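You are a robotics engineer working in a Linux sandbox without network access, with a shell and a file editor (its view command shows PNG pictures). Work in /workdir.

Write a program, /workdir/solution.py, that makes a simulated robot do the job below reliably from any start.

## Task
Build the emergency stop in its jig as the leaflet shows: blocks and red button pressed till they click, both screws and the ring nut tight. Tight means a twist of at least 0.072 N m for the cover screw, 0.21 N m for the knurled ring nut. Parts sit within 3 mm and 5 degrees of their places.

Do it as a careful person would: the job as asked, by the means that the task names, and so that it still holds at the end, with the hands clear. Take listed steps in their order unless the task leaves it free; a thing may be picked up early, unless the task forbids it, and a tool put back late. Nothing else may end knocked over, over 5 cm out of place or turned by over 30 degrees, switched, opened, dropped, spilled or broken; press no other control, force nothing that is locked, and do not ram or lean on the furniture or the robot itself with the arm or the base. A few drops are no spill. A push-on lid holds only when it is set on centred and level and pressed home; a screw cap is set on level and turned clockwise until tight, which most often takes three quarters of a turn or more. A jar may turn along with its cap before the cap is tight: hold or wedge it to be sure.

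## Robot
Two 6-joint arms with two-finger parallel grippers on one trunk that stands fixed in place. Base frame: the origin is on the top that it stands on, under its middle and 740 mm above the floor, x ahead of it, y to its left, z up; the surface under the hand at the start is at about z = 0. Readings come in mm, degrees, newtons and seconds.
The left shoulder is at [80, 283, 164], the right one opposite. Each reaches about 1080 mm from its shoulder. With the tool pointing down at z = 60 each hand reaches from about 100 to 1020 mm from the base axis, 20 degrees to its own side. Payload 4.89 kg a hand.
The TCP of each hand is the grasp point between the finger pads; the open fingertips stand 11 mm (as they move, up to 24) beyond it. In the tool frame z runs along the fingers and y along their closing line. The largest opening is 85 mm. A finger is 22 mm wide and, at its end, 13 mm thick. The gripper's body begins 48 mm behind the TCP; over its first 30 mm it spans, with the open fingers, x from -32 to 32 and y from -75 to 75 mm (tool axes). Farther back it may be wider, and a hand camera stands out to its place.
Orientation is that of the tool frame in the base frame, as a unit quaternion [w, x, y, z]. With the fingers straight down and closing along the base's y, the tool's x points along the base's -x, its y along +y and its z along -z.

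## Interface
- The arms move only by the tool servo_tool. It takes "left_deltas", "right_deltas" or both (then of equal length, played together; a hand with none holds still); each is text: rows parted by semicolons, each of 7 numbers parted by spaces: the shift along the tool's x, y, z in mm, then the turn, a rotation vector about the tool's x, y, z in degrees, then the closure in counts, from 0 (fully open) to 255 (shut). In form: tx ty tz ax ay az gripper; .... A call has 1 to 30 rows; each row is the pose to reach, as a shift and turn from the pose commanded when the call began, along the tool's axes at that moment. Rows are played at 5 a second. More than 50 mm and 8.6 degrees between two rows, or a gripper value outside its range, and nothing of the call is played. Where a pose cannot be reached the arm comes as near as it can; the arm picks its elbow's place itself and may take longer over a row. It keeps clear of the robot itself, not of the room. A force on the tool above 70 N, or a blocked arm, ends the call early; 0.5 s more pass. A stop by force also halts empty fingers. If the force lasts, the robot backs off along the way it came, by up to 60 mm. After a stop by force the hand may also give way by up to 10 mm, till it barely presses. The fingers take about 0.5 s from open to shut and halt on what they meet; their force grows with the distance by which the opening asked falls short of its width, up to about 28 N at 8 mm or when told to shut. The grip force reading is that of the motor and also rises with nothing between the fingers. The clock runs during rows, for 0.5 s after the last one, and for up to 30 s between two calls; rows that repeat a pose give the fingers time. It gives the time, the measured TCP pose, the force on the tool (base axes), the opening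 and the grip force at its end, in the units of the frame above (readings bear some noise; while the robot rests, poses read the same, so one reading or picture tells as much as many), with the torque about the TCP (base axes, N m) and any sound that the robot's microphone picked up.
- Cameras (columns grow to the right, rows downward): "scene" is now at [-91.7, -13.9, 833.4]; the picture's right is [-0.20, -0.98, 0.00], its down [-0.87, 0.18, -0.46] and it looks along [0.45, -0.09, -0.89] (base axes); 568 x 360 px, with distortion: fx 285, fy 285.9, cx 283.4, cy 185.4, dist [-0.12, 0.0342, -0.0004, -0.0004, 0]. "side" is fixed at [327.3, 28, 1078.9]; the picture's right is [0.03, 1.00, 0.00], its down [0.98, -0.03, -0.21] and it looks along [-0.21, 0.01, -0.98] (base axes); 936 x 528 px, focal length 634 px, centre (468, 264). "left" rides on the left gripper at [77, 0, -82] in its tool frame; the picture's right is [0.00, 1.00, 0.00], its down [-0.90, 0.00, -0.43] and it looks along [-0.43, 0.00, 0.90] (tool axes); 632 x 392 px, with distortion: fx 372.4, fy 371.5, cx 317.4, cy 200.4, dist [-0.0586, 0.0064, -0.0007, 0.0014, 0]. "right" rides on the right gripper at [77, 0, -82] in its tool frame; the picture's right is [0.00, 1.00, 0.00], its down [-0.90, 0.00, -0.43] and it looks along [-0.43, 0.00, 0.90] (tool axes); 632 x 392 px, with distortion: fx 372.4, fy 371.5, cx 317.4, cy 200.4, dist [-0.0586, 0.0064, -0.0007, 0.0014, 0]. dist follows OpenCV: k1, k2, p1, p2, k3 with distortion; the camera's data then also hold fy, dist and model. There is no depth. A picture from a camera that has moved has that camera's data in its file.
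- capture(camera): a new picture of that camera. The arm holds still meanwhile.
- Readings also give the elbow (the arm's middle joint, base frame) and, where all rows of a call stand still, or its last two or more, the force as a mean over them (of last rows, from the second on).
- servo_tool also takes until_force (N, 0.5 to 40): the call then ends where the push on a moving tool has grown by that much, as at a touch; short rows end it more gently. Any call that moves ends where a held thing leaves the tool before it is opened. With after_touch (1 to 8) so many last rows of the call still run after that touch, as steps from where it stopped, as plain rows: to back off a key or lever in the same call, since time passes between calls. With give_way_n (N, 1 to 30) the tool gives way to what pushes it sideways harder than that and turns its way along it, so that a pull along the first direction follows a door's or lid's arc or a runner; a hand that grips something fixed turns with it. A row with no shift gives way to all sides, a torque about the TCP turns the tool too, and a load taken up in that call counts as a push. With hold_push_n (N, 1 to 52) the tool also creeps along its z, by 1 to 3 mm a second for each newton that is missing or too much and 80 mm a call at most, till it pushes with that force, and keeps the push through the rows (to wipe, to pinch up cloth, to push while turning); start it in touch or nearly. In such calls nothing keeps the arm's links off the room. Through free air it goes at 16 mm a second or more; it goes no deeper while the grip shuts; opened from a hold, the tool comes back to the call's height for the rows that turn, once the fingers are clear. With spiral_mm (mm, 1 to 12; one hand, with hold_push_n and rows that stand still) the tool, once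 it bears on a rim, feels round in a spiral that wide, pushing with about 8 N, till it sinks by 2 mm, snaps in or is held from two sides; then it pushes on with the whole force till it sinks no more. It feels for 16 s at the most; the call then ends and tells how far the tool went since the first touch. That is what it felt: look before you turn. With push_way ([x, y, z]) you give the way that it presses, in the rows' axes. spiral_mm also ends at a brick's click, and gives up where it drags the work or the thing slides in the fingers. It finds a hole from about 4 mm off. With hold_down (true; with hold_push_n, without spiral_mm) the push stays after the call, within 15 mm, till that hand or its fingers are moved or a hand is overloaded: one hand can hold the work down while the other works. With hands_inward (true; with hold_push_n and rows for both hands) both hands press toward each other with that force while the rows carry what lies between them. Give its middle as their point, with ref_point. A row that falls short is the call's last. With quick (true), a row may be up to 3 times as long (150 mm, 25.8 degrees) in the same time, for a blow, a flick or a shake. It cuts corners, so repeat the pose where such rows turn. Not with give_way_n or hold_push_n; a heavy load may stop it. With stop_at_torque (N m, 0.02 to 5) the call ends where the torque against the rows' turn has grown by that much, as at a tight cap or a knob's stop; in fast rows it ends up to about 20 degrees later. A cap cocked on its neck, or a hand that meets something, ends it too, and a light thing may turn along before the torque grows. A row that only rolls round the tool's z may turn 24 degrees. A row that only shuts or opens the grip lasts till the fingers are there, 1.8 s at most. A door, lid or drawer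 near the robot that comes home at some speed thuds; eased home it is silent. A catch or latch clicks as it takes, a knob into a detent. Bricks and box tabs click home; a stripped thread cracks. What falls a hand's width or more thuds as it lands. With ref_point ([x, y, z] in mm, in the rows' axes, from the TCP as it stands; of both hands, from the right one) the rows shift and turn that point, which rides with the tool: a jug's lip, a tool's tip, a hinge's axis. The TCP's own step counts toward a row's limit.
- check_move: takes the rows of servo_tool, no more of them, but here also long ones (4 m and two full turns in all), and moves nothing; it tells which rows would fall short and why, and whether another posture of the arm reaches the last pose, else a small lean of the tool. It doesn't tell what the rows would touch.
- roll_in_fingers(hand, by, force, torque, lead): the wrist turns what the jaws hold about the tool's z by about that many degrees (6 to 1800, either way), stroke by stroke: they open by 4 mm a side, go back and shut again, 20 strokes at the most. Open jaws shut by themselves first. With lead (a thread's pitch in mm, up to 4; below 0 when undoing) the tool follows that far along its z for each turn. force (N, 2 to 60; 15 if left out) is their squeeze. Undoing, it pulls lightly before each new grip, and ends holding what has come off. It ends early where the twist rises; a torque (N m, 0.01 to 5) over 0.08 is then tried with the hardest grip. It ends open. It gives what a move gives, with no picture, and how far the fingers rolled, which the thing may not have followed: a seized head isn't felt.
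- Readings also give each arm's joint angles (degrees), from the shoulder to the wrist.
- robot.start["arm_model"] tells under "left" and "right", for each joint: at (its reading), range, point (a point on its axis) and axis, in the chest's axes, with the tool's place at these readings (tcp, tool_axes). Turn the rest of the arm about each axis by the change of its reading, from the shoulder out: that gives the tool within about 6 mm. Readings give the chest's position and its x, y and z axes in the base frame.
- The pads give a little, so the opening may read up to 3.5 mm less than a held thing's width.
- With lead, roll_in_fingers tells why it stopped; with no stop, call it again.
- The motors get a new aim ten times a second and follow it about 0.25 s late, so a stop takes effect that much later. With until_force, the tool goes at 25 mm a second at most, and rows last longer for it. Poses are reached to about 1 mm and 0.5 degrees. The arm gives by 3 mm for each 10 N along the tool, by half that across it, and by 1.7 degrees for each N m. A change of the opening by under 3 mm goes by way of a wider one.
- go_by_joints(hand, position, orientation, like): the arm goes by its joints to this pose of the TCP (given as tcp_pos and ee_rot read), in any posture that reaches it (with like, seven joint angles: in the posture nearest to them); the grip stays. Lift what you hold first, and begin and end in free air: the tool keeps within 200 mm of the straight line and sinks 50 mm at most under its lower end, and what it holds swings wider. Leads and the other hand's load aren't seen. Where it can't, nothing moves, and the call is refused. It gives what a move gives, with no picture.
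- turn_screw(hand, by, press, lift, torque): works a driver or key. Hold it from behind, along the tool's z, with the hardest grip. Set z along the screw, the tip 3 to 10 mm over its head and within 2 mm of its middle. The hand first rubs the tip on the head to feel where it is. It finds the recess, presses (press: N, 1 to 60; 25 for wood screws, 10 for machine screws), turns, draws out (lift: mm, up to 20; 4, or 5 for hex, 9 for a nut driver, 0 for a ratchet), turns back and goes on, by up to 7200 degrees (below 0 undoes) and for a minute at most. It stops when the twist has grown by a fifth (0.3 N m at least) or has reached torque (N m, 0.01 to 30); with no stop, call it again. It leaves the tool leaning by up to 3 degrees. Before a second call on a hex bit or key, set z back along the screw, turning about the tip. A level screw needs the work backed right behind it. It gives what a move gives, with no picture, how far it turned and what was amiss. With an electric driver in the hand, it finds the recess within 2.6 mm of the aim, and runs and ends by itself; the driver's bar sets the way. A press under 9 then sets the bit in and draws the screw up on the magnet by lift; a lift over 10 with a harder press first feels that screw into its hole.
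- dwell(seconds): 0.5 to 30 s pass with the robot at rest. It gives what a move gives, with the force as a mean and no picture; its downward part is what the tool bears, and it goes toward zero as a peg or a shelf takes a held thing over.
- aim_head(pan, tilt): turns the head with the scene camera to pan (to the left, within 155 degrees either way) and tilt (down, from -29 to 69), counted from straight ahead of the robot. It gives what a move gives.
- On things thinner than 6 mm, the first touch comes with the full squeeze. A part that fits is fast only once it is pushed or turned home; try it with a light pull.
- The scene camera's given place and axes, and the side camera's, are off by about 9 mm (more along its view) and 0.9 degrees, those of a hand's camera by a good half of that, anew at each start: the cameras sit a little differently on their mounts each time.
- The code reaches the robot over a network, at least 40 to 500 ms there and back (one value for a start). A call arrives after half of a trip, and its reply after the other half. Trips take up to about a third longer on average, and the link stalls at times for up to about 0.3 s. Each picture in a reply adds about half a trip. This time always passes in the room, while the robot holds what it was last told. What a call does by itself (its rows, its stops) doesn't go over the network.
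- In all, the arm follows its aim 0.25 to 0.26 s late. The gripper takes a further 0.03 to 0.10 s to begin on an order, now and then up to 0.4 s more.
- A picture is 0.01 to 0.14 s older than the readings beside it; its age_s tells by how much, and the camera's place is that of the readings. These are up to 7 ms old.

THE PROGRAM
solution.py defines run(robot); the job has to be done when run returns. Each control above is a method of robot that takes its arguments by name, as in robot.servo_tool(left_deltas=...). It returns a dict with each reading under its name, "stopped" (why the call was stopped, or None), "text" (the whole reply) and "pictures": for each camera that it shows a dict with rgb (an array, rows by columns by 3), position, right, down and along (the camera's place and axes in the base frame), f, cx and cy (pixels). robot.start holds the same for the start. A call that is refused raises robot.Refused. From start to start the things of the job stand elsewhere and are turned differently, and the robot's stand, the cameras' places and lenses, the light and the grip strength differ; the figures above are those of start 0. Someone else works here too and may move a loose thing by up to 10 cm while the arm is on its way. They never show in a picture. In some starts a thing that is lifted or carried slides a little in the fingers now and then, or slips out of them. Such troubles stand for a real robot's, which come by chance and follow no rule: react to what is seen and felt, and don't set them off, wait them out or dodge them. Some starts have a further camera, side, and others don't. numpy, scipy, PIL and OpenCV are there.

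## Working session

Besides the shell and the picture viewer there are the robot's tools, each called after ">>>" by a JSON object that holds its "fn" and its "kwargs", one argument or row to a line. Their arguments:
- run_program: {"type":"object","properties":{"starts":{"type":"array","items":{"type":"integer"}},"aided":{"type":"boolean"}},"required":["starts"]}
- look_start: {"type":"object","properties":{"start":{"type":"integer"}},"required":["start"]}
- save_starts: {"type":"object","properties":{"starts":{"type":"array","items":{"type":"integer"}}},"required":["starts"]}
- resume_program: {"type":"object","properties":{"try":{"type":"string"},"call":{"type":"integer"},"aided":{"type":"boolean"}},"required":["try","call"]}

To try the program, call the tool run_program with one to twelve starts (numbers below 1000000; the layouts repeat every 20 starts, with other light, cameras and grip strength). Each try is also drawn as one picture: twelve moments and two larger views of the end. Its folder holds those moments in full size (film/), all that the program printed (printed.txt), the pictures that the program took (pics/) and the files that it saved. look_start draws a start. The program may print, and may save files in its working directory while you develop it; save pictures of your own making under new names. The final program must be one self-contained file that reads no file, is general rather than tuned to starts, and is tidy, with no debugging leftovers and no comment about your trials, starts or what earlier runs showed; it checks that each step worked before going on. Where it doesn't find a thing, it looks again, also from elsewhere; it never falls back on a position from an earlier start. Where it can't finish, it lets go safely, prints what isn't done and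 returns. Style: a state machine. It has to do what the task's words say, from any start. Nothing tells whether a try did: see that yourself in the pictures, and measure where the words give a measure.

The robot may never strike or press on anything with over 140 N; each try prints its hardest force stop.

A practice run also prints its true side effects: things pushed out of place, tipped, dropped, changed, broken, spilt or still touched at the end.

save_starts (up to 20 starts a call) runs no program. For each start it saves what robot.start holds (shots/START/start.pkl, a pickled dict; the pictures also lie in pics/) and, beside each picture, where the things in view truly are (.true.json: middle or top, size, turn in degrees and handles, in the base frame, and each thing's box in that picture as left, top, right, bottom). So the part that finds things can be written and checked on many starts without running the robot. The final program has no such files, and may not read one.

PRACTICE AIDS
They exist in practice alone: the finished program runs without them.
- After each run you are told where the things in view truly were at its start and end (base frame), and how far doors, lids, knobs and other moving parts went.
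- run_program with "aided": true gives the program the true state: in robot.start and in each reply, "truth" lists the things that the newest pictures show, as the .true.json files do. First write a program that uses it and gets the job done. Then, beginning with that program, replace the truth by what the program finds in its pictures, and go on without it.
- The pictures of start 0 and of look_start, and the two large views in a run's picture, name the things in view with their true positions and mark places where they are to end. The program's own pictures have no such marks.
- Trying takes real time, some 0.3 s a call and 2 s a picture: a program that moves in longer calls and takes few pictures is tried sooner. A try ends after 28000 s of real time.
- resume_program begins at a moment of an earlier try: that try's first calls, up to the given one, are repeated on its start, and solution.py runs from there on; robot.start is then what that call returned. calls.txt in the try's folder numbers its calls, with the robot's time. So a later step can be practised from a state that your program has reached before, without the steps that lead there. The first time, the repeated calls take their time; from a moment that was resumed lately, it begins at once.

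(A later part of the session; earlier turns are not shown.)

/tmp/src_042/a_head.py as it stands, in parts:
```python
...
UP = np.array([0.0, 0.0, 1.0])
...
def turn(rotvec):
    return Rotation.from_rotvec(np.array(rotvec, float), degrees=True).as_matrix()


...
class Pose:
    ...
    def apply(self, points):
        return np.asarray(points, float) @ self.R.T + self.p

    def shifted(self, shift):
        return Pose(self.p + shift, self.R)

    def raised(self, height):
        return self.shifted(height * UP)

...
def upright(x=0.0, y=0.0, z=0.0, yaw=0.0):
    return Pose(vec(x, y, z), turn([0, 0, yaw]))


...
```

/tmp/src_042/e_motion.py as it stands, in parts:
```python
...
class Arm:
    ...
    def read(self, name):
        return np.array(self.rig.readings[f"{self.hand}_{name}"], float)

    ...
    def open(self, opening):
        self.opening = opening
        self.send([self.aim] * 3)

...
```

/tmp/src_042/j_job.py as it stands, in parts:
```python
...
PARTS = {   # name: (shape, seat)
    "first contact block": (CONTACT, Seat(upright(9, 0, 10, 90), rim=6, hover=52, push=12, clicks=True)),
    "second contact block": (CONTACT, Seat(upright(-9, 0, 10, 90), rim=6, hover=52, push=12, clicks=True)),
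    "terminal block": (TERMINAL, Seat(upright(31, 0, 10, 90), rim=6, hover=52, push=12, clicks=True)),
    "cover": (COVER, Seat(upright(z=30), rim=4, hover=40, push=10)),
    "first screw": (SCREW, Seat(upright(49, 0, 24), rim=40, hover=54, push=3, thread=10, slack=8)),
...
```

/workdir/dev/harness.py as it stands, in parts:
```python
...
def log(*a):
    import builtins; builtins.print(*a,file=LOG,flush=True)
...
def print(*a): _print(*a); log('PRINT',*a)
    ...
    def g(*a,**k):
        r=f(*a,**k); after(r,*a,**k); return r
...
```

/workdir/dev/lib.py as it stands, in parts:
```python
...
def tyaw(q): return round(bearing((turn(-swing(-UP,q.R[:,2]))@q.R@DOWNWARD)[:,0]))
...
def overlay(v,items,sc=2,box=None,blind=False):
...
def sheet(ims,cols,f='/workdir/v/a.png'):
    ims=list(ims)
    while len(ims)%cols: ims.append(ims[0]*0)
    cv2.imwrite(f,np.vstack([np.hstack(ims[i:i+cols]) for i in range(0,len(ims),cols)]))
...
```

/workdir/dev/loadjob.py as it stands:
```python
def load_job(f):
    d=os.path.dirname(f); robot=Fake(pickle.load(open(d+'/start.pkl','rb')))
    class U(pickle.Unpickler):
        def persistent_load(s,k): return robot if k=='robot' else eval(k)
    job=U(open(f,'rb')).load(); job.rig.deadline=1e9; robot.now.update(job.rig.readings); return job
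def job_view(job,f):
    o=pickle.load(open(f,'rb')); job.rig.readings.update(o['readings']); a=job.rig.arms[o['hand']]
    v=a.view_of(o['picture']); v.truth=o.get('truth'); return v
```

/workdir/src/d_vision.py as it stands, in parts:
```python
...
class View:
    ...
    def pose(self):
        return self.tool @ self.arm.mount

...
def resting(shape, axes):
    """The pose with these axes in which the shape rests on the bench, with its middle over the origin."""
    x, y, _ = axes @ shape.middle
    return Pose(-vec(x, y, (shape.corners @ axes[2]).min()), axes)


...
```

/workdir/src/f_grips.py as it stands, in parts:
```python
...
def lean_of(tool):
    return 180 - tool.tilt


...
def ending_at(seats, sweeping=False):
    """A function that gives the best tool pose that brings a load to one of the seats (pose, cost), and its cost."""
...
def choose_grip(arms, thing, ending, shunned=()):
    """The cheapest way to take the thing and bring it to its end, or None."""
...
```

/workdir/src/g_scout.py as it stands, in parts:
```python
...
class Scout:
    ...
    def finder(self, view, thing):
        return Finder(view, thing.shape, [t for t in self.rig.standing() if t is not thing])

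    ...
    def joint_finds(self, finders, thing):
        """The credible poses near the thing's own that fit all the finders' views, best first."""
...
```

```bash
cd /workdir && cat src/j_job.py dev/harness.py lg.sh build.py
```

```text
# --------------------------------------------------------------------- job

class Step(Enum):
    SURVEY = "finding the jig"
    CALIBRATE = "calibrating the hand cameras"
    INVENTORY = "finding the parts"
    FIRST_CONTACT = "the first contact block"
    SECOND_CONTACT = "the second contact block"
    TERMINAL = "the terminal block"
    PRESS_BLOCKS = "pressing the blocks home"
    COVER = "the cover"
    FIRST_SCREW = "setting in the first screw"
    RUN_FIRST_SCREW = "running the first screw down"
    SECOND_SCREW = "setting in the second screw"
    RUN_SECOND_SCREW = "running the second screw down"
    TIGHTEN_FIRST_SCREW = "tightening the first screw"
    TIGHTEN_SECOND_SCREW = "tightening the second screw"
    RETURN_DRIVER = "putting the screwdriver back"
    RING = "the legend ring"
    NUT = "setting on the ring nut"
    TIGHTEN_NUT = "tightening the ring nut"
    BUTTON = "the red button"
    INSPECT = "the last look at the switch"
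    DONE = "done"


STEPS = list(Step)
PARTS = {   # name: (shape, seat)
    "first contact block": (CONTACT, Seat(upright(9, 0, 10, 90), rim=6, hover=52, push=12, clicks=True)),
    "second contact block": (CONTACT, Seat(upright(-9, 0, 10, 90), rim=6, hover=52, push=12, clicks=True)),
    "terminal block": (TERMINAL, Seat(upright(31, 0, 10, 90), rim=6, hover=52, push=12, clicks=True)),
    "cover": (COVER, Seat(upright(z=30), rim=4, hover=40, push=10)),
    "first screw": (SCREW, Seat(upright(49, 0, 24), rim=40, hover=54, push=3, thread=10, slack=8)),
    "second screw": (SCREW, Seat(upright(-49, 0, 24), rim=40, hover=54, push=3, thread=10, slack=8)),
    "legend ring": (RING, Seat(upright(z=64), rim=16, hover=32, push=4)),
    "ring nut": (NUT, Seat(upright(z=68), rim=12, hover=28, push=5, thread=4.5)),
    "red button": (BUTTON, Seat(upright(z=67.5), rim=12.5, hover=28, push=16, clicks=True)),
}
BLOCKS = (CONTACT, TERMINAL)
ATTEMPTS = 4
FINGER_TWIST, NUT_TWIST = 0.07, 0.32
RUN_DOWN = 2070.0       # so far the fingers turn a screw; then its head is too low for them


class Job:
    """The state machine: a step that fails is tried again after the hands have been made safe."""

    def __init__(self, robot):
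        self.jig, self.case = Thing("jig", JIG), Thing("case", CASE)
        self.tray, self.driver = Thing("tray", TRAY), Thing("screwdriver", DRIVER)
        self.parts = {name: Thing(name, shape) for name, (shape, _) in PARTS.items()}
        self.rig = Rig(robot, [self.jig, self.case, self.tray, self.driver, *self.parts.values()])
        self.scout = Scout(self.rig)
        self.hands = Hands(self.rig, self.scout, self.case)
        self.screwdriver, self.views = None, []
        self.step = Step.SURVEY

    @property
    def actions(self):
        """For each step: the method that does it and its arguments."""
        return {
            Step.SURVEY: (self.survey,),
            Step.CALIBRATE: (self.calibrate,),
            Step.INVENTORY: (self.inventory,),
            Step.FIRST_CONTACT: (self.fit, "first contact block"),
            Step.SECOND_CONTACT: (self.fit, "second contact block"),
            Step.TERMINAL: (self.fit, "terminal block"),
            Step.PRESS_BLOCKS: (self.press_blocks,),
            Step.COVER: (self.fit, "cover"),
            Step.FIRST_SCREW: (self.fit, "first screw"),
            Step.RUN_FIRST_SCREW: (self.run_down, "first screw"),
            Step.SECOND_SCREW: (self.fit, "second screw"),
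            Step.RUN_SECOND_SCREW: (self.run_down, "second screw"),
            Step.TIGHTEN_FIRST_SCREW: (self.tighten_screw, "first screw"),
            Step.TIGHTEN_SECOND_SCREW: (self.tighten_screw, "second screw"),
            Step.RETURN_DRIVER: (self.return_driver,),
            Step.RING: (self.fit, "legend ring"),
            Step.NUT: (self.fit, "ring nut"),
            Step.TIGHTEN_NUT: (self.tighten_nut,),
            Step.BUTTON: (self.fit, "red button"),
            Step.INSPECT: (self.inspect,),
        }

    def act(self):
        """Does the work of the present step."""
        action, *arguments = self.actions[self.step]
        action(*arguments)

    def run(self):
        try:
            self.work()
        except OutOfTime:
            print("The job takes too long.")
            self.make_safe()
        self.withdraw()
        if self.step is Step.DONE:
            print("The emergency stop is built.")
        else:
            print("Not done: " + ", ".join(step.value for step in STEPS[STEPS.index(self.step):-1]) + ".")

    def work(self):
        failures = Counter()
        while self.step is not Step.DONE and failures[self.step] < ATTEMPTS:
            try:
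                self.act()
            except Failed as failure:
                print(f"Trouble with {self.step.value}: {failure}")
                failures[self.step] += 1
                self.make_safe()
                if isinstance(failure, Missing):
                    failure.part.lose(failure.part.middle)
                    self.step = next(s for s, a in self.actions.items() if a == (self.fit, failure.part.name))
            else:
                self.step = STEPS[STEPS.index(self.step) + 1]

    def make_safe(self):
        """Empties the hands: what they hold goes back to where it was taken."""
        for arm in self.rig.arms.values():
            try:
                if arm.load and arm.load.thing is self.driver:
                    self.screwdriver.put_back()
                elif arm.load:
                    self.hands.put_away(arm)
            except Failed as failure:
                print(f"Trouble with emptying the {arm.hand} hand: {failure}")

    def withdraw(self):
        """Lets go of everything and takes the hands up, clear of the work."""
        for arm in self.rig.arms.values():
            try:
                if arm.load:
                    arm.touch(arm.aim.at_height(0))
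                    self.hands.let_go(arm)
                arm.opening = max(arm.opening, 30.0)
                if arm.aim.p[2] < 250:
                    arm.go(arm.aim.at_height(250))
            except Failed as failure:
                print(f"Trouble with withdrawing the {arm.hand} hand: {failure}")

    # The steps.

    def survey(self):
        for arm in self.rig.arms.values():
            arm.line(arm.aim.at_height(430), 40)
        self.views = []
        for view in self.scout.overviews():
            self.views.append(view)
            if len(self.views) >= 4 and self.scout.spot(self.views, self.jig) and self.place_leaflet(15.0):
                self.rig.floor, self.jig.doubt = 70.0, 15.0
                return
        raise Failed("the jig or the leaflet is nowhere to be seen")

    def place_leaflet(self, doubt):
        pose = find_leaflet(self.views, self.jig)
        if pose is not None:
            back = pose.turned(180 * UP, pose.apply(LEAFLET.solids[0].z1 * UP))
            self.rig.things[:] = [t for t in self.rig.things if t.shape is not LEAFLET]
            self.rig.things += [Thing("leaflet", LEAFLET, side, doubt=doubt) for side in (pose, back)]
        return pose is not None

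    def calibrate(self):
        (self.jig.pose, ways), (_, others) = [self.scout.calibrate(arm, self.jig) for arm in self.rig.arms.values()]
        (one, _), (other, _) = max(zip(ways, others), key=lambda pair: pair[0][1] + pair[1][1])
        self.case.pose = one.turned(wrap(other.yaw - one.yaw) / 2 * UP).shifted((other.p - one.p) / 2)
        self.jig.doubt = 0.0

    def inventory(self):
        self.place_leaflet(5.0)
        things = [t for t in (self.tray, self.driver, *self.parts.values()) if t.shape is not SCREW]
        for thing in things:
            if thing.pose is None:
                self.scout.spot(self.views, thing)
        for thing in things:
            if thing.pose is None:
                self.scout.locate(thing)
        screws = [t for t in self.parts.values() if t.shape is SCREW]
        for view in self.scout.closeups(self.tray.middle):
            if all([screw.pose is not None or self.scout.spot([view], screw, self.tray.middle) for screw in screws]):
                break
        self.rig.floor, self.views = 0.0, []

    def fit(self, name):
        """Takes a part, sets it into its place and lets go."""
        part, seat = self.parts[name], PARTS[name][1]
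        if part.fitted:
            if part.shape in BLOCKS:
                self.hands.press_home(part)
            return self.check_seated(name)
        if part.pose is None:
            self.scout.locate(part)
        yaws = range(0, 360, int(part.shape.period) or 30)
        seats = [(self.case.pose @ seat.pose @ upright(yaw=yaw), 0.0) for yaw in yaws]
        if not part.shape.period and not seat.thread:       # lettering keeps its direction if it can
            seats = [(q, 60.0) for q, _ in seats] + [(Pose(seats[0][0].p, turn(part.pose.yaw * UP)), 0.0)]
        arm = self.hands.fetch(part, ending_at([(q.raised(seat.thread + 1), c) for q, c in seats], seat.thread > 0))
        yaw = (self.case.pose.inv() @ arm.load.end @ arm.load.pose).yaw - seat.pose.yaw
        self.hands.insert(arm, seat, seat.pose @ upright(yaw=yaw - wrap(yaw, 180) if part.shape.period else yaw))
        try:
            self.hands.let_go(arm)
        finally:
            part.pose, part.doubt, part.fitted = self.case.pose @ seat.pose, 0.0, True
        if not seat.thread:
            self.check_seated(name, arm)

    def check_seated(self, name, arm=None):
        """Looks whether a part stands at the height of its seat."""
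        part = self.parts[name]
        covers = [self.case] + [t for t in self.parts.values() if t.fitted and t is not part]
        for view in itertools.chain([arm.look()] if arm else [], self.scout.closeups(part.middle, (170, 220))):
            height, agreement = fit_height(view, part.shape, part.pose, covers)
            if agreement > 0.45 and abs(height) < 2:
                return
        raise Failed(f"the {name} is not seen in its seat")

    def press_blocks(self):
        """Setting a block in can unlatch its neighbour, so each one is pressed once more."""
        for part in reversed(self.parts.values()):
            if part.shape in BLOCKS:
                self.hands.press_home(part)

    def run_down(self, name):
        screw = self.parts[name]
        self.hands.screw_down(screw, screw.pose.apply(66 * UP), 9, 0.8, RUN_DOWN, FINGER_TWIST)

    def tighten_screw(self, name):
        heads = {n: seat.pose.apply(44 * UP) for n, (shape, seat) in PARTS.items() if shape is SCREW}
        if self.screwdriver is None:
            self.screwdriver = Screwdriver(self.hands, self.driver, self.case.pose.apply(list(heads.values())))
        self.screwdriver.tighten(heads[name])

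    def return_driver(self):
        self.screwdriver.put_back()

    def tighten_nut(self):
        nut = self.parts["ring nut"]
        if not self.hands.screw_down(nut, nut.pose.apply(29 * UP), 32, 1.5, 6 * 360, NUT_TWIST):
            raise Failed("the ring nut does not get tight")

    def inspect(self):
        for name in ("cover", "red button"):
            self.check_seated(name)


def run(robot):
    Job(robot).run()


# ---- development harness
import pickle,time,traceback,os,sys
np.set_printoptions(precision=1,suppress=True,linewidth=200)
LOG=open('log.txt','w'); T0=time.time(); N=[0]; PIC=[0]; JOB=[None]; TRUTH={}
def log(*a):
    import builtins; builtins.print(*a,file=LOG,flush=True)
_print=print
def print(*a): _print(*a); log('PRINT',*a)
def tyaw(q): return round(bearing((turn(-swing(-UP,q.R[:,2]))@q.R@DOWNWARD)[:,0]))
def extra(o):
    skip=('left_','right_','chest','head','t:','left joints','right joints','taken','truth')
    return ' | '.join(l[:260] for l in o['text'].split('\n') if l and not l.startswith(skip))
_call=Rig.call
def call(self,control,**kw):
    N[0]+=1
    try: o=_call(self,control,**kw)
    except Blocked as e: log('  REFUSED',e,kw); raise
    h=kw.get('hand') or kw.get('camera') or next((h for h in SIDE if h+'_deltas' in kw),None)
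    if control=='capture':
        PIC[0]+=1; a=self.arms[h]
        pickle.dump(dict(hand=h,picture=o['pictures'][h],truth=o.get('truth'),mount=(a.mount.p,a.mount.R),load=a.load and (a.load.thing.name,a.load.pose.p,a.load.pose.R),readings={k:v for k,v in self.readings.items() if k not in('pictures','truth','arm_model')}),open(f'p{PIC[0]:03d}.pkl','wb'))
        TRUTH['now']=o.get('truth') or []
        log(f'  #{N[0]} pic p{PIC[0]:03d} {h}')
    elif h:
        a=self.arms[h]; q=a.pose; opt={k:v for k,v in kw.items() if not k.endswith('deltas') and k not in('hand','push_way')}
        log(f"  #{N[0]} t{o['t']:.0f} {control[:5]} {h[0]} n{kw.get(h+'_deltas','').count(';')+1} {q.p} y{tyaw(q)} l{lean_of(q):.1f} F{a.force} w{a.width} g{a.read('gripper_force'):.0f}",opt or '',extra(o))
    return o
Rig.call=call
NAMES={'contact':'contact block','terminal':'terminal block','cover':'switch cover','screw ':'cover screw','ring nut':'nut','legend':'legend','button':'button','screwdriver':'driver'}
def truth_of(name,near):
    key=next((v for k,v in NAMES.items() if k in name+' '),name)
    C=[t for t in TRUTH.get('now',[]) if key in t['name'] and not(key=='screw' and 'driver' in t['name'])]
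    if not C: return ''
    t=min(C,key=lambda t:norm(np.array(t['centre'])-near)); return f"TRUE {np.array(t['centre'])} y{t['yaw']} t{t.get('tilt')} err {near-np.array(t['centre'])}"
def wrapfn(owner,name,after):
    f=getattr(owner,name) if owner else globals()[name]
    def g(*a,**k):
        r=f(*a,**k); after(r,*a,**k); return r
    if owner: setattr(owner,name,g)
    else: globals()[name]=g
def _spot(r,self,views,thing,near=None): log(' spot',thing.name,r and (thing.middle,round(thing.pose.yaw),round(thing.pose.tilt)))
wrapfn(Scout,'spot',_spot)
def _finds(r,self,views,thing,near=None):
    if near is None or r==[] and False: log('  finds',thing.name,[(round(f.overlap,2),round(f.agreement,2)) for f in r[:3]])
wrapfn(Scout,'finds',_finds)
def _conf(r,self,view,thing): log(' confirm',thing.name,thing.pose and f'{thing.middle} y{thing.pose.yaw:.1f} t{thing.pose.tilt:.0f} {truth_of(thing.name,thing.middle)}')
wrapfn(Scout,'confirm',_conf)
wrapfn(Scout,'examine',lambda r,self,thing: log(' examine',thing.name,thing.pose and f'{thing.middle} y{thing.pose.yaw:.1f} t{thing.pose.tilt:.0f} {truth_of(thing.name,thing.middle)}'))
wrapfn(Scout,'neighbour_moved',lambda r,*a: r and log(' NEIGHBOUR MOVED'))
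def _held(r,view,shape,pose,search):
    t=view.arm.load.thing; w=view.tool@r[0]
    log(f' held {t.name} d{r[0].apply(shape.middle)-pose.apply(shape.middle)} rot{rotvec_of(r[0].R@pose.R.T)} a{r[1]:.2f} at{r[0].p} tilt {w.tilt:.1f}',truth_of(t.name,w.apply(shape.middle)))
wrapfn(None,'fit_held',_held)
wrapfn(None,'fit_height',lambda r,*a: log(f' height {r[0]:.1f} a{r[1]:.2f}'))
wrapfn(Hands,'line_up',lambda r,self,arm,*a: log(" case",np.round(r.p-self.case.pose.p,2).tolist(),round(r.yaw-self.case.pose.yaw,2)))
def _grip(g,arms,thing,*a): log(' grip',thing.name,g and f'{g.arm.hand} y{tyaw(g.tool)} l{lean_of(g.tool):.0f} w{g.width} o{g.opening} c{g.cost:.0f} end {g.end.p} y{tyaw(g.end)} l{lean_of(g.end):.0f}')
wrapfn(None,'choose_grip',_grip)
wrapfn(Screwdriver,'effort',lambda r,self,arm: log(f' twist {r[0]:.3f} wt {r[1]:.1f} tip {arm.load.pose.p}',[t['yaw'] for t in self.rig.readings.get('truth',[]) if 'cover screw' in t['name']]))
wrapfn(Scout,'calibrate',lambda r,self,arm,jig: log(' calib',arm.hand,arm.mount.p,r[0].p,[(round(q.yaw,1),round(a,2)) for q,a in r[1]]))
_succeeds=succeeds
def succeeds(move,*a):
    try: move(*a)
    except Blocked as e: log('  blocked:',e); return False
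    return True
SHAPES=dict(JIG=JIG,CASE=CASE,TRAY=TRAY,CONTACT=CONTACT,TERMINAL=TERMINAL,COVER=COVER,SCREW=SCREW,RING=RING,NUT=NUT,BUTTON=BUTTON,DRIVER=DRIVER,LEAFLET=LEAFLET)
CLASSES=[Pose,Solid,Shape,Thing,View,Load,Arm,Rig,Scout,Hands,Screwdriver,Job]
class Pk(pickle.Pickler):
    def persistent_id(s,o):
        for k,v in SHAPES.items():
            if o is v: return k
        for c in CLASSES:
            if o is c: return c.__name__
        if isinstance(o,type(JOB[0].act)): return repr(o.__name__)
        if isinstance(o,Step): return 'Step.'+o.name
        if o is JOB[0].rig.robot: return 'robot'
def load_job(f,robot):
    class U(pickle.Unpickler):
        def persistent_load(s,k): return robot if k=='robot' else eval(k)
    return U(open(f,'rb')).load()
_act=Job.act
def act(self):
    log(f"STEP {self.step.name} call {N[0]} t{self.rig.readings['t']:.0f} real {time.time()-T0:.0f}")
    if self.step.name==globals().get('STOP_AT'): raise SystemExit
    if not self.views:
        r=self.rig.readings; self.rig.readings={k:v for k,v in r.items() if k!='pictures'}
        Pk(open(f'job_{N[0]:04d}_{self.step.name}.pkl','wb')).dump(self)
    _act(self)
Job.act=act
def run(robot):
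    if globals().get('RESUME'):
        job=load_job(RESUME,robot); job.rig.readings.update(robot.start); job.rig.deadline=robot.start['t']+1500; [a.take_aim() for a in job.rig.arms.values()]; N[0]=int(os.path.basename(RESUME).split('_')[1])
    else: job=Job(robot); pickle.dump(robot.start,open('start.pkl','wb'))
    JOB[0]=job; job.rig.deadline=min(job.rig.deadline,2300)
    if globals().get('FROM_STEP'): job.step=Step[FROM_STEP]
    try: job.run()
    except SystemExit: pass
    except Exception: log(traceback.format_exc()); _print(traceback.format_exc()[-400:])
    log(f"END call {N[0]} t{job.rig.readings['t']:.0f} real {time.time()-T0:.0f}")
_press=Hands.press_in
def press_in(self,arm,seat,bottom):
    l=arm.load; goal=self.case.pose@seat.pose; e0=(arm.pose@l.pose).p-goal.p
    r=_press(self,arm,seat,bottom); e=(arm.pose@l.pose).p-goal.p
    log(f' TAP {l.thing.name} {r} from {e0} to {e} tool{arm.pose.R.T@(e*(1-UP))}')
    return r
Hands.press_in=press_in
#!/bin/bash
# lg.sh run_start FROM TO [width]: compact log
sed -n "/STEP $2 /,/STEP ${3:-ZZZ} /p" /workdir/runs/$1/log.txt | grep -v -E ' n1 .*g[0-9]+ *$| pic p| dwell ' | sed -e 's/the force on the tool changed by as much as was asked.*/F/; s/stopped in row/st/; s/  */ /g; s/until_force/uf/' -e "s/{'by.*}//; s/the twist at the wrist rose.*/TWIST/; s/fingers rolled/rolled/; s/ servo / /; s/'hold_push_n'/hp/; s/'stop_at_torque'/sat/" | cut -c1-${4:-220}
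import sys,glob
skip=[a[1:] for a in sys.argv[1:] if a.startswith('-')]
files=[f for f in sorted(glob.glob('/workdir/src/*.py')) if not any(k in f for k in skip)]+[a for a in sys.argv[1:] if not a.startswith('-')]
open('/workdir/solution.py','w').write(''.join(open(f).read() for f in files))
```

```bash
cd /workdir && export OMP_NUM_THREADS=1 OPENBLAS_NUM_THREADS=1 && ls runs | tail -14 && ls runs/042_start205/*.pkl | grep job && ./lg.sh 042_start205 RING NUT 200 | head -60; ls runs/042_start209/ | grep job
```

```text
040_start8
041_start3
042_start200
042_start201
042_start202
042_start203
042_start204
042_start205
042_start206
042_start207
042_start208
042_start209
042_start210
042_start211
runs/042_start205/job_0000_SURVEY.pkl
runs/042_start205/job_0040_FIRST_CONTACT.pkl
runs/042_start205/job_0055_SECOND_CONTACT.pkl
runs/042_start205/job_0070_TERMINAL.pkl
runs/042_start205/job_0086_PRESS_BLOCKS.pkl
runs/042_start205/job_0099_COVER.pkl
runs/042_start205/job_0114_FIRST_SCREW.pkl
runs/042_start205/job_0128_RUN_FIRST_SCREW.pkl
runs/042_start205/job_0156_SECOND_SCREW.pkl
runs/042_start205/job_0172_RUN_SECOND_SCREW.pkl
runs/042_start205/job_0201_TIGHTEN_FIRST_SCREW.pkl
runs/042_start205/job_0223_TIGHTEN_FIRST_SCREW.pkl
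runs/042_start205/job_0321_TIGHTEN_SECOND_SCREW.pkl
runs/042_start205/job_0427_RETURN_DRIVER.pkl
runs/042_start205/job_0445_RETURN_DRIVER.pkl
runs/042_start205/job_0462_RETURN_DRIVER.pkl
runs/042_start205/job_0489_RETURN_DRIVER.pkl
runs/042_start205/job_0489_RING.pkl
runs/042_start205/job_0498_RING.pkl
runs/042_start205/job_0586_RING.pkl
runs/042_start205/job_0669_RING.pkl
STEP RING call 489 t1352 real 1742
 grip legend ring left y45 l0 w54 o72.0 c12 end [130. 49.9 84.5] y45 l0
 #490 t1359 r n7 [130. -36.2 650.2] y152 l0.0 F[-0.1 0.7 0.3] w52.5 g0 
 #491 t1362 l n9 [ 157.7 -164.3 138.2] y45 l0.2 F[0.2 0. 0. ] w72.5 g0 
 confirm legend ring [ 158.2 -164.7 44. ] y90.2 t0 
 #493 t1368 l n20 [ 158.6 -165.6 59.9] y45 l0.2 F[-1.1 0. -0.4] w72.5 g0 {'uf': 4} 
 #496 t1371 l n3 [ 158.4 -164.8 61.2] y45 l0.2 F[0.3 0.6 0.3] w51.9 g23 
 #497 t1373 l n5 [ 158.5 -165.1 106.5] y45 l0.2 F[-0.4 0.3 -0.3] w51.9 g23 
 #498 t1376 l n9 [142.4 -40. 111.8] y45 l0.6 F[0.7 0.3 0.3] w0.1 g17 st 6 (left hand): the held thing left the tool; the commanded pose is now the measured one
PRINT Trouble with the legend ring: the legend ring has left the left hand
STEP RING call 498 t1376 real 1766
 #499 t1378 l n8 [138.9 -41.4 108.4] y90 l0.2 F[ 0.4 -0.5 0.8] w85.2 g0 
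 finds legend ring []
 spot legend ring False
 #501 t1383 l n14 [140.6 -37.6 108.6] y0 l0.3 F[-1.4 0.4 0. ] w85.2 g0 
 finds legend ring []
 spot legend ring False
 #503 t1386 l n6 [110.2 -55. 191. ] y30 l0.3 F[-0.2 0.6 0. ] w85.2 g0 
 finds legend ring [(0.9, 0.61)]
 spot legend ring (array([138.2, -49.6, 2. ]), 0, 0)
 #505 t1388 l n4 [129.1 -51.6 128.5] y30 l0.1 F[-0.2 0.2 -0.8] w85.2 g0 
 #507 t1393 l n14 [136.7 -40.6 128.7] y-60 l0.1 F[-0.3 -0.3 -0.3] w85.2 g0 
 #509 t1399 l n21 [144. -57.4 127.9] y150 l0.3 F[-0.6 0.2 -0.3] w85.2 g0 
 examine legend ring None
 finds legend ring []
 spot legend ring False
 #511 t1406 l n21 [127.1 -9.2 192. ] y-60 l0.1 F[-0.4 0.6 -0.1] w85.2 g0 
 finds legend ring []
 spot legend ring False
 #513 t1411 l n18 [229.7 190.2 479.6] y180 l0.2 F[-0.7 -0.1 -0.2] w85.2 g0 
 finds legend ring []
 spot legend ring False
 #515 t1415 r n8 [ 232.7 -189.4 480.3] y180 l0.2 F[-0.1 0.8 -0.3] w84.9 g0 
 finds legend ring []
 spot legend ring False
 #517 t1421 l n21 [230.8 189.5 480.4] y-15 l0.3 F[ 0. 0.7 -0.2] w85.2 g0 
 #518 t1422 l n4 [229.6 189.9 480.6] y0 l0.4 F[-0.4 -0.6 -0.9] w85.2 g0 
 finds legend ring []
 spot legend ring False
 #520 t1428 r n21 [ 229.1 -191.1 479.7] y16 l0.2 F[-0.4 0.4 -0.6] w84.9 g0 
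 #521 t1430 r n4 [ 229.9 -190.4 479.4] y0 l0.1 F[-1.3 0.1 0.2] w84.9 g0 
 finds legend ring []
 spot legend ring False
 #523 t1434 l n14 [199.5 299.9 479.3] y90 l0.2 F[-0.2 -0.3 1.1] w85.2 g0 
 finds legend ring []
 spot legend ring False
 #525 t1438 r n14 [ 199. -299.7 479.9] y-90 l0.3 F[-0.6 0.1 -0.5] w84.9 g0 
 finds legend ring []
 spot legend ring False
 #527 t1444 l n21 [318.8 135. 480.5] y-74 l0.3 F[ 0.2 -0.7 -0.3] w85.2 g0 
 #528 t1446 l n4 [330.9 120.4 479.9] y-90 l0.2 F[1.1 0. 0.6] w85.2 g0 
 finds legend ring []
 spot legend ring False
 #530 t1452 r n21 [ 318.4 -135.5 480.8] y74 l0.3 F[-0.2 0.3 0.1] w84.9 g0 
 #531 t1454 r n4 [ 331.1 -120. 480.2] y90 l0.1 F[ 0.8 0.6 -0.4] w84.9 g0 
 finds legend ring []
 spot legend ring False
 blocked: the left arm has no room at its goal
 blocked: the right arm has no room at its goal
 #533 t1457 l n8 [380.3 260.7 480.1] y-135 l0.1 F[0.4 0. 0.4] w85.2 g0 
job_0000_SURVEY.pkl
job_0042_FIRST_CONTACT.pkl
job_0061_SECOND_CONTACT.pkl
job_0075_TERMINAL.pkl
job_0097_PRESS_BLOCKS.pkl
job_0111_COVER.pkl
job_0127_FIRST_SCREW.pkl
job_0141_RUN_FIRST_SCREW.pkl
job_0174_SECOND_SCREW.pkl
job_0192_RUN_SECOND_SCREW.pkl
job_0215_TIGHTEN_FIRST_SCREW.pkl
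job_0309_TIGHTEN_SECOND_SCREW.pkl
job_0361_RETURN_DRIVER.pkl
job_0376_RETURN_DRIVER.pkl
job_0513_RETURN_DRIVER.pkl
job_0660_RETURN_DRIVER.pkl
```

```bash
cd /workdir && export OMP_NUM_THREADS=1 OPENBLAS_NUM_THREADS=1 && cat > /tmp/t1.py <<'EOF'
exec(open('/workdir/dev/lib.py').read()); exec(open('/workdir/dev/loadjob.py').read())
class Step_: pass
def test(run,jobf,name,pics,spot,yaw,tilt):
    d=f'/workdir/runs/{run}/'
    job=load_job(d+jobf); thing=job.driver if name=='driver' else job.parts[name]
    views=[job_view(job,d+f'p{p:03d}.pkl') for p in pics]
    rest=resting(thing.shape,turn(yaw*UP)@turn(tilt)); thing.pose=rest.shifted(np.array(spot)-rest.apply(thing.shape.middle))
    t=time.time()
    finders=[job.scout.finder(v,thing) for v in views]
    finds=job.scout.joint_finds(finders,thing)
    print(run,'time',time.time()-t)
    for f in finds[:5]: print(f.pose.apply(thing.shape.middle),round(f.pose.tilt),f.pose.R[:,2],round(f.overlap,2),round(f.agreement,2),round(f.score,2),f.ground)
    if finds:
        thing.pose,thing.ground,thing.doubt=finds[0].pose,finds[0].ground,1.0
        ims=[overlay(v,[(thing.shape,thing.pose)],1) for v in views]
    else: ims=[overlay(v,[],1) for v in views]
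    return job,thing,ims
job,thing,ims=test('042_start205','job_0498_RING.pkl','legend ring',[58,59,60],[138.2,-49.6,2],0,(0,0,0))
seat=PARTS['legend ring'][1]
seats=[(job.case.pose@seat.pose@upright(yaw=y),0.) for y in range(0,360,30)]
t=time.time(); g=choose_grip(list(job.rig.arms.values()),thing,ending_at([(q.raised(1),c) for q,c in seats])); print(g and (g.arm.hand,tyaw(g.tool),lean_of(g.tool),g.cost,lean_of(g.end)),time.time()-t)
os.system("grep -n -B8 -A12 'spot screwdriver (array(\[201' /workdir/runs/042_start209/log.txt | cut -c1-150 | head -30")
job2,thing2,ims2=test('042_start209','job_0376_RETURN_DRIVER.pkl','driver',[41,42,43],[201.1,-16.8,31.7],0,(0,87.5,0))
sheet(ims+ims2,3)
EOF
python3 /tmp/t1.py
```

```text
392- spot screwdriver False
393-  #379 t1087 servo l n14 [292.7 -15.4 104.9] y90 l0.2 F[-0.4 -0.6  0. ] w85.2 g0  
394-  #380 pic p039 left
395-  finds screwdriver []
396- spot screwdriver False
397-  #381 t1090 servo l n5 [294.4 -50.5 190.2] y90 l0.1 F[ 0.3 -0.5 -0.4] w85.2 g0  
398-  #382 pic p040 left
399-  finds screwdriver [(0.76, 0.43)]
400: spot screwdriver (array([201.1, -16.8,  31.7]), -172, 88)
401-  #383 t1094 servo l n5 [203.9 -26.9 155.6] y90 l0.1 F[ 0.5  0.4 -0.4] w85.2 g0  
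402-  #384 pic p041 left
403-  #385 t1098 servo l n14 [192.6 -18.3 154.7] y0 l0.3 F[ 0.  -0.2 -1.1] w85.2 g0  
404-  #386 pic p042 left
405-  #387 t1104 servo l n21 [208.2 -14.7 154.6] y-164 l0.1 F[-0.3  0.4 -0.1] w85.2 g0  
406-  #388 t1105 servo l n4 [209.8 -14.  154.7] y180 l0.0 F[ 0.6 -0.1  0.3] w85.2 g0  
407-  #389 pic p043 left
408- examine screwdriver None
409-  finds screwdriver []
410- spot screwdriver False
411-  #390 t1114 servo l n21 [251.7 -16.9 185.4] y-15 l0.2 F[ 0.6 -0.1  0.2] w85.2 g0  
412-  #391 t1116 servo l n4 [255.5 -17.7 189.4] y0 l0.3 F[ 0.3  0.5 -0.1] w85.2 g0  
--
878-  #677 t1892 servo l n20 [231.  188.6 479.4] y-180 l0.2 F[-0.1  0.2 -0.8] w85.2 g0  
879-  #678 pic p157 left
880-  finds screwdriver []
881- spot screwdriver False
882-  #679 t1898 servo r n21 [ 221.5 -150.5  411.5] y133 l0.3 F[ 1.1 -0.1 -0.1] w84.8 g0  
883-  #680 t1900 servo r n8 [ 229.3 -188.4  480.3] y-180 l0.1 F[-0.9  0.8  0.3] w84.8 g0  
884-  #681 pic p158 right
885-  finds screwdriver [(0.86, 0.54)]
042_start205 time 2.509995937347412
[135.02 -50.72  12.12] 22 [-0.   -0.38  0.93] 0.97 0.87 1.2 0.26814247811092073
[135.02 -50.72  12.11] 22 [-0.   -0.38  0.93] 0.97 0.87 1.2 0.2672945152121411
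[135.02 -50.72  12.11] 22 [-0.   -0.37  0.93] 0.97 0.87 1.2 0.26422697092158565
[135.02 -50.72  12.11] 22 [-0.   -0.37  0.93] 0.97 0.87 1.19 0.255579990122067
[135.02 -50.72  12.11] 22 [-0.   -0.37  0.93] 0.97 0.87 1.19 0.2557652798949892
('left', 90, 15.999999999999915, np.float64(105.75052001958477), 6.042516065665524) 1.3622932434082031
042_start209 time 5.039935350418091
[203.57 -12.94  25.05] 77 [-0.95 -0.21  0.22] 0.77 0.52 0.86 0.9890644606358849/tmp/t1.py:22: SyntaxWarning: invalid escape sequence '\['
  os.system("grep -n -B8 -A12 'spot screwdriver (array(\[201' /workdir/runs/042_start209/log.txt | cut -c1-150 | head -30")
```

View /workdir/v/a.png

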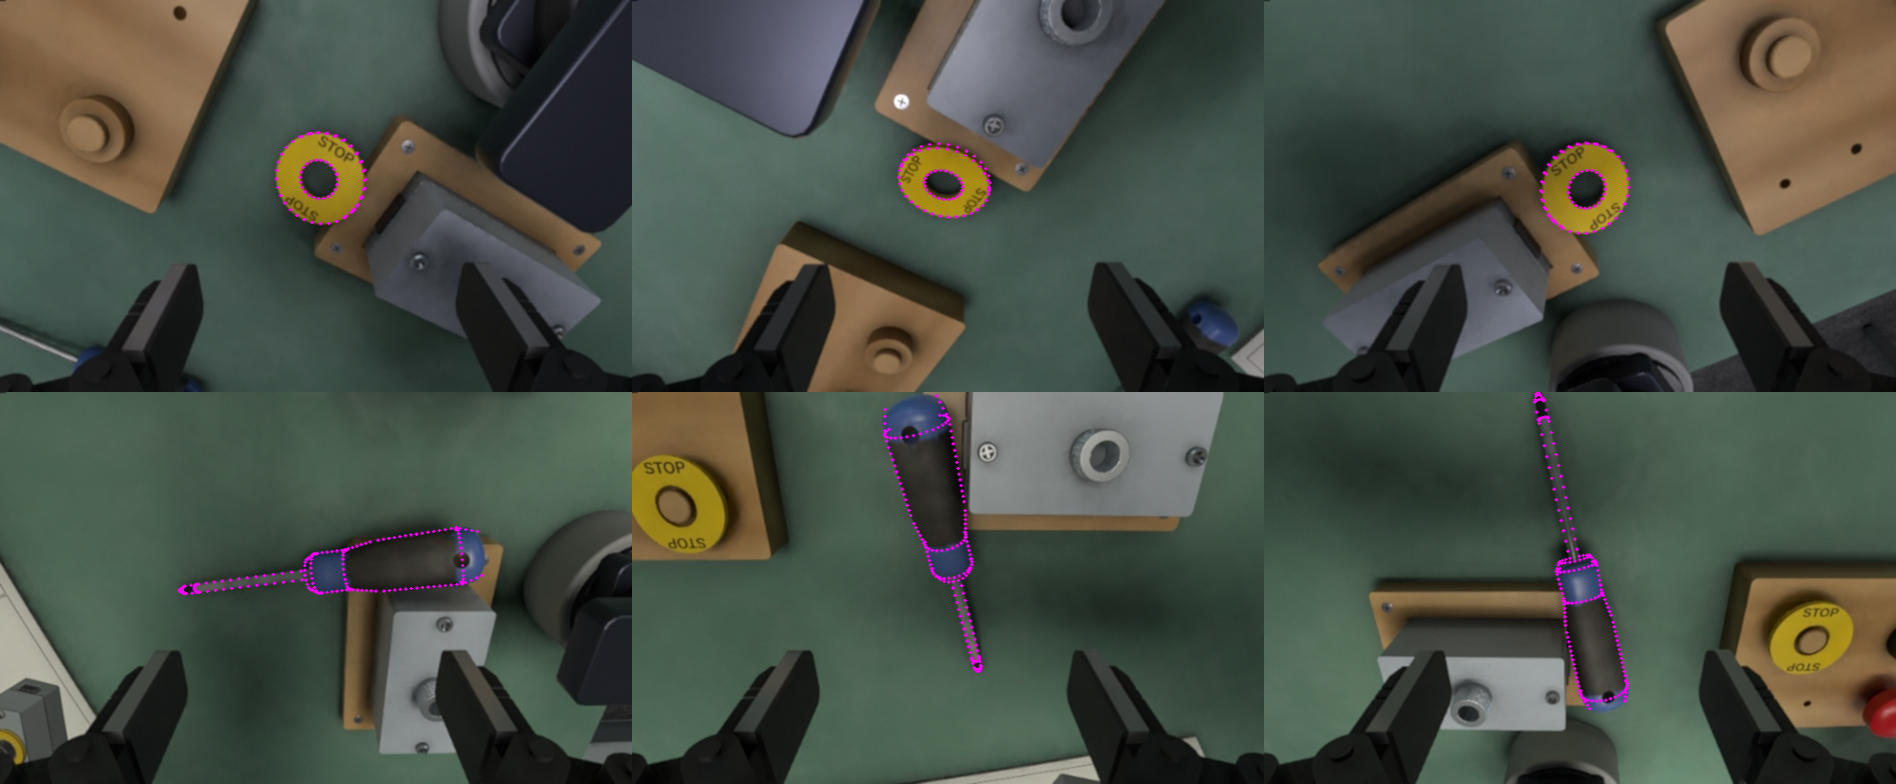

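```bash
cd /workdir && ./lg.sh 042_start211 NUT TIGHTEN_NUT 170 | grep -E 'TAP|held|case|grip|PRINT|confirm' | head -60; ./lg.sh 042_start211 NUT TIGHTEN_NUT 170 | sed -n 8,30p; grep -n 'pic p' runs/042_start211/log.txt | tail -12
```

```text
 grip ring nut left y165 l0 w32 o50.0 c18 end [ 220.1 -100. 99. ] y15 l0
 confirm ring nut [196.4 195.3 35.5] y89.9 t0 
 held ring nut d[-0.7 0.1 -0.8] rot[ 0.2 -0.3 0. ] a0.86 at[-0.6 0.1 24.9] tilt 0.6 
 case [0.41, 0.49, 0.0] -0.03
 TAP ring nut False from [ 0. 0.4 14.5] to [ 0.7 0.9 11. ] tool[-0.9 0.7 -0. ]
 TAP ring nut False from [-0.7 1. 14.7] to [-0.5 0.5 11. ] tool[0.3 0.6 0. ]
 TAP ring nut False from [ 0.4 -0.7 14.1] to [ 0. 0.1 10.9] tool[-0.1 0.1 -0. ]
 TAP ring nut False from [ 1. 0. 15.] to [ 2.2 0.7 10.8] tool[-2.3 0.1 -0. ]
 TAP ring nut False from [-1. 0.1 15.1] to [-0.6 1.1 11. ] tool[0.3 1.2 0. ]
 TAP ring nut False from [ 0.6 0.3 15.1] to [ 1.7 -0.3 10.9] tool[-1.6 -0.7 -0. ]
 TAP ring nut False from [-0.9 1.8 15. ] to [-0.1 1.7 11. ] tool[-0.4 1.7 0. ]
 TAP ring nut False from [-1.1 -0.7 15. ] to [ 0.5 -0.4 10.9] tool[-0.4 -0.5 -0. ]
 held ring nut d[-0. -0. 0.] rot[-0.1 -0.1 0. ] a0.90 at[-0.6 0.1 24.9] tilt 0.2 
 case [0.26, 0.45, 0.0] -0.21
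 TAP ring nut False from [ 1.1 0. 16.3] to [ 0.4 0. 10.9] tool[-0.4 -0.1 -0. ]
 TAP ring nut False from [-0.5 1.2 15.8] to [-0.3 0.9 11.1] tool[0.1 1. 0. ]
 TAP ring nut False from [ 1.2 -0.1 15. ] to [ 1.1 -2.1 11.1] tool[-0.5 -2.3 0. ]
 TAP ring nut False from [ 0.6 1.2 15.5] to [ 0.7 1.5 10.9] tool[-1. 1.3 -0. ]
 TAP ring nut False from [-1.1 0.4 14.3] to [-0. 1.1 10.9] tool[-0.3 1.1 0. ]
 TAP ring nut False from [ 1.8 -0.6 15.3] to [ 1.5 -1.6 11.2] tool[-1. -2. -0.]
 TAP ring nut False from [-0. 1.8 14.6] to [-0.9 2.8 11. ] tool[0.2 2.9 0. ]
 TAP ring nut False from [-0.5 -1.9 14.7] to [-0.1 -1.9 11. ] tool[ 0.6 -1.8 0. ]
 held ring nut d[-0. -0. 0.] rot[-0. 0.1 0. ] a0.89 at[-0.7 0.1 24.9] tilt 0.3 
 case [0.27, 0.3, 0.0] -0.1
 TAP ring nut False from [-0.2 0.1 14.7] to [ 0. -0.1 8. ] tool[ 0. -0.1 -0. ]
 TAP ring nut False from [-0.9 0.4 15.1] to [0.2 0.7 8. ] tool[-0.3 0.6 -0. ]
 TAP ring nut False from [ 0.3 -0.9 14.9] to [-0.1 -1.5 7.9] tool[ 0.5 -1.4 0. ]
 TAP ring nut False from [ 0.6 1.8 15.6] to [0.7 2. 8. ] tool[-1.1 1.8 -0. ]
 TAP ring nut False from [-1.4 0.2 14.7] to [-1.1 -0.7 8.1] tool[ 1.3 -0.4 0. ]
 TAP ring nut False from [ 1.3 -0.9 14.7] to [ 1.9 -1. 8. ] tool[-1.6 -1.4 -0. ]
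 TAP ring nut False from [ 0.3 2.2 16.3] to [0.2 2.9 8. ] tool[-1. 2.8 -0. ]
 TAP ring nut False from [-0.9 -2.1 14.8] to [-1.2 -2. 7.9] tool[ 1.6 -1.6 -0. ]
 held ring nut d[ 0.1 0. -3.1] rot[ 0. -0.1 -0. ] a0.84 at[-0.6 0.1 21.8] tilt 0.4 
 case [0.81, -0.14, 0.0] -0.13
 TAP ring nut False from [-0.3 -0.6 15.3] to [-0.3 -1.2 11.3] tool[ 0.6 -1. 0. ]
 TAP ring nut False from [-0. 0.8 15.4] to [ 0.1 1.7 11. ] tool[-0.5 1.6 -0. ]
 TAP ring nut False from [ 0.6 -1. 14.9] to [ 1. -1.7 11. ] tool[-0.5 -1.9 -0. ]
 TAP ring nut False from [ 1.5 0.6 15.3] to [ 2.3 1.5 11. ] tool[-2.6 0.9 -0. ]
 TAP ring nut False from [-1.4 0.4 15.5] to [-0.6 -0.8 11.1] tool[ 0.8 -0.6 0. ]
 TAP ring nut False from [ 2.6 -1.7 15.6] to [ 2.6 -1.3 10.8] tool[-2.1 -1.9 -0. ]
 TAP ring nut False from [ 0.6 3.1 15.7] to [ 0.8 2. 10.9] tool[-1.3 1.8 0. ]
 TAP ring nut False from [ 0.1 -2.1 15.2] to [-0. -1.9 10.9] tool[ 0.5 -1.8 0. ]
 held ring nut d[-0.1 0. -0. ] rot[ 0.3 0.4 -0. ] a0.85 at[-0.6 0.1 21.8] tilt 0.8 
 case [0.82, -0.19, 0.0] -0.02
 TAP ring nut False from [ 0.9 -0.4 15.6] to [ 1.1 -0.8 10.8] tool[-0.9 -1.1 -0. ]
 TAP ring nut False from [-0.2 0.5 14.6] to [-1. 0. 11.3] tool[1. 0.3 0. ]
 TAP ring nut False from [ 1. -1.4 15.5] to [ 0.8 -1.5 11.1] tool[-0.4 -1.7 -0. ]
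 TAP ring nut False from [ 2.3 1.5 14.8] to [ 1.5 2.2 11.2] tool[-2. 1.7 0. ]
 TAP ring nut False from [-1.3 -0.7 15.5] to [-1.3 -1.6 11.2] tool[ 1.7 -1.2 0. ]
 TAP ring nut False from [ 2.9 -1.5 15. ] to [ 2.8 -0.5 10.9] tool[-2.6 -1.2 -0. ]
 TAP ring nut False from [ 1.2 2.4 14.6] to [ 1. 2.4 11.2] tool[-1.6 2.1 0. ]
 TAP ring nut False from [-0.4 -2.3 15.1] to [-1.3 -2.9 11.2] tool[ 2. -2.4 -0. ]
PRINT Trouble with setting on the ring nut: the ring nut does not go into its place
PRINT Trouble with emptying the left hand: there is no place to set the ring nut down
 grip ring nut right y-165 l0 w32 o50.0 c18 end [ 220.1 -100. 99. ] y45 l0
 confirm ring nut None
 grip ring nut None
 grip ring nut None
 grip ring nut None
PRINT Trouble with setting on the ring nut: no hand can bring the ring nut to its place
 #442 t1119 l n5 [197.2 195.7 100.9] y165 l0.1 F[-0.7 0.6 1.1] w31.1 g39 
 #443 t1124 l n21 [215. -33.7 116.7] y-32 l0.1 F[-0.1 -0.3 0.5] w31.1 g40 
 #444 t1126 l n8 [ 220.7 -100.2 122. ] y15 l0.3 F[-1.1 -0.3 0.1] w30.7 g40 
 held ring nut d[-0.7 0.1 -0.8] rot[ 0.2 -0.3 0. ] a0.86 at[-0.6 0.1 24.9] tilt 0.6 
 case [0.41, 0.49, 0.0] -0.03
 #447 t1129 l n4 [219.7 -99.9 107.2] y15 l0.4 F[ 0. 0.7 -0.8] w30.7 g40 {'uf': 3.0} 
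 #449 t1132 l n11 [220.3 -99.4 103.9] y15 l0.3 F[0.7 0.3 0.1] w30.7 g40 {'uf': 5} st 5 (left hand): F
 TAP ring nut False from [ 0. 0.4 14.5] to [ 0.7 0.9 11. ] tool[-0.9 0.7 -0. ]
 #452 t1135 l n11 [219.2 -99.8 103.9] y15 l0.4 F[-1. 0. 1.3] w30.7 g40 {'uf': 5} st 5 (left hand): F
 TAP ring nut False from [-0.7 1. 14.7] to [-0.5 0.5 11. ] tool[0.3 0.6 0. ]
 #455 t1138 l n11 [ 219.7 -100.2 103.8] y15 l0.4 F[ 0.7 -0.8 -0.2] w30.7 g40 {'uf': 5} st 5 (left hand): F
 TAP ring nut False from [ 0.4 -0.7 14.1] to [ 0. 0.1 10.9] tool[-0.1 0.1 -0. ]
 #458 t1142 l n11 [221.9 -99.6 103.7] y15 l0.4 F[ 0.8 0.2 -0.3] w30.7 g41 {'uf': 5} st 5 (left hand): F
 TAP ring nut False from [ 1. 0. 15.] to [ 2.2 0.7 10.8] tool[-2.3 0.1 -0. ]
 #461 t1145 l n11 [219.1 -99.2 103.9] y15 l0.4 F[-1. -0.4 0.4] w30.7 g40 {'uf': 5} st 5 (left hand): F
 TAP ring nut False from [-1. 0.1 15.1] to [-0.6 1.1 11. ] tool[0.3 1.2 0. ]
 #464 t1149 l n11 [ 221.4 -100.6 103.8] y15 l0.4 F[-0.1 0.6 0.3] w30.7 g40 {'uf': 5} st 5 (left hand): F
 TAP ring nut False from [ 0.6 0.3 15.1] to [ 1.7 -0.3 10.9] tool[-1.6 -0.7 -0. ]
 #467 t1152 l n11 [219.6 -98.6 103.9] y15 l0.4 F[-0.1 -0.4 -0.4] w30.7 g40 {'uf': 5} st 6 (left hand): F
 TAP ring nut False from [-0.9 1.8 15. ] to [-0.1 1.7 11. ] tool[-0.4 1.7 0. ]
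 #470 t1156 l n11 [ 220.2 -100.7 103.8] y15 l0.4 F[-0.4 0.1 0.8] w30.7 g40 {'uf': 5} st 6 (left hand): F
 TAP ring nut False from [-1.1 -0.7 15. ] to [ 0.5 -0.4 10.9] tool[-0.4 -0.5 -0. ]
 #472 t1158 l n3 [ 219.8 -100.4 120.5] y15 l0.4 F[ 0.3 -0.7 0.4] w30.7 g40 
735:  #629 pic p070 right
740:  #632 pic p071 right
744:  #634 pic p072 right
749:  #637 pic p073 right
760:  #639 pic p074 right
764:  #641 pic p075 right
768:  #643 pic p076 right
772:  #645 pic p077 right
776:  #647 pic p078 right
781:  #650 pic p079 right
785:  #652 pic p080 right
790:  #655 pic p081 right
```

```bash
cd /workdir && for r in runs/04[02]_start*; do echo -n "$(basename $r): "; grep 'TAP ring nut' $r/log.txt | head -24 | sed -E 's/.*nut (T|F)[a-z]* from.* to \[([^]]*)\].*/\1[\2]/; s/  */ /g; s/\[ /[/' | tr '\n' ' '; echo; done | cut -c1-600; grep -n -B2 'held ring nut' runs/042_start211/log.txt | grep 'pic p'
```

```text
040_start102: 
040_start103: T[-0.6 0.6 3.5] 
040_start108: 
040_start11: T[-0.3 0.5 3.5] 
040_start117: F[0.3 1.1 11.2] F[0.4 0.8 10.9] T[1.5 -0.4 3.5] 
040_start14: T[0.1 -0.1 3.9] 
040_start16: 
040_start18: 
040_start19: F[0.1 0.3 11.4] F[0.2 -0. 11.4] F[0.3 -1.3 11.4] F[0.6 1.5 11.6] F[-0.6 -0.6 11.6] T[1.1 -0.3 3.9] 
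040_start2: 
040_start3: F[-0.2 -1.9 11.2] F[-0.2 -0.1 11.2] T[-0.5 -1.5 3.8] 
040_start8: 
042_start200: 
042_start201: 
042_start202: 
042_start203: 
042_start204: F[0.8 -0.6 11.6] T[-1. -0.4 4. ] 
042_start205: 
042_start206: T[0.5 -0.4 4.2] 
042_start207: F[-0.1 -0.3 11.5] T[-0.2 0.2 4.1] 
042_start208: F[-0.3 0.6 11.4] F[-0.3 0.5 11.6] T[0.2 -0.7 4.1] 
042_start209: 
042_start210: 
042_start211: F[0.7 0.9 11. ] F[-0.5 0.5 11. ] F[0. 0.1 10.9] F[2.2 0.7 10.8] F[-0.6 1.1 11. ] F[1.7 -0.3 10.9] F[-0.1 1.7 11. ] F[0.5 -0.4 10.9] F[0.4 0. 10.9] F[-0.3 0.9 11.1] F[1.1 -2.1 11.1] F[0.7 1.5 10.9] F[-0. 1.1 10.9] F[1.5 -1.6 11.2] F[-0.9 2.8 11. ] F[-0.1 -1.9 11. ] F[0. -0.1 8. ] F[0.2 0.7 8. ] F[-0.1 -1.5 7.9] F[0.7 2. 8. ] F[-1.1 -0.7 8.1] F[1.9 -1. 8. ] F[0.2 2.9 8. ] F[-1.2 -2. 7.9] 
462-  #445 pic p051 left
500-  #473 pic p052 left
538-  #501 pic p053 left
584-  #537 pic p054 left
622-  #565 pic p055 left
```

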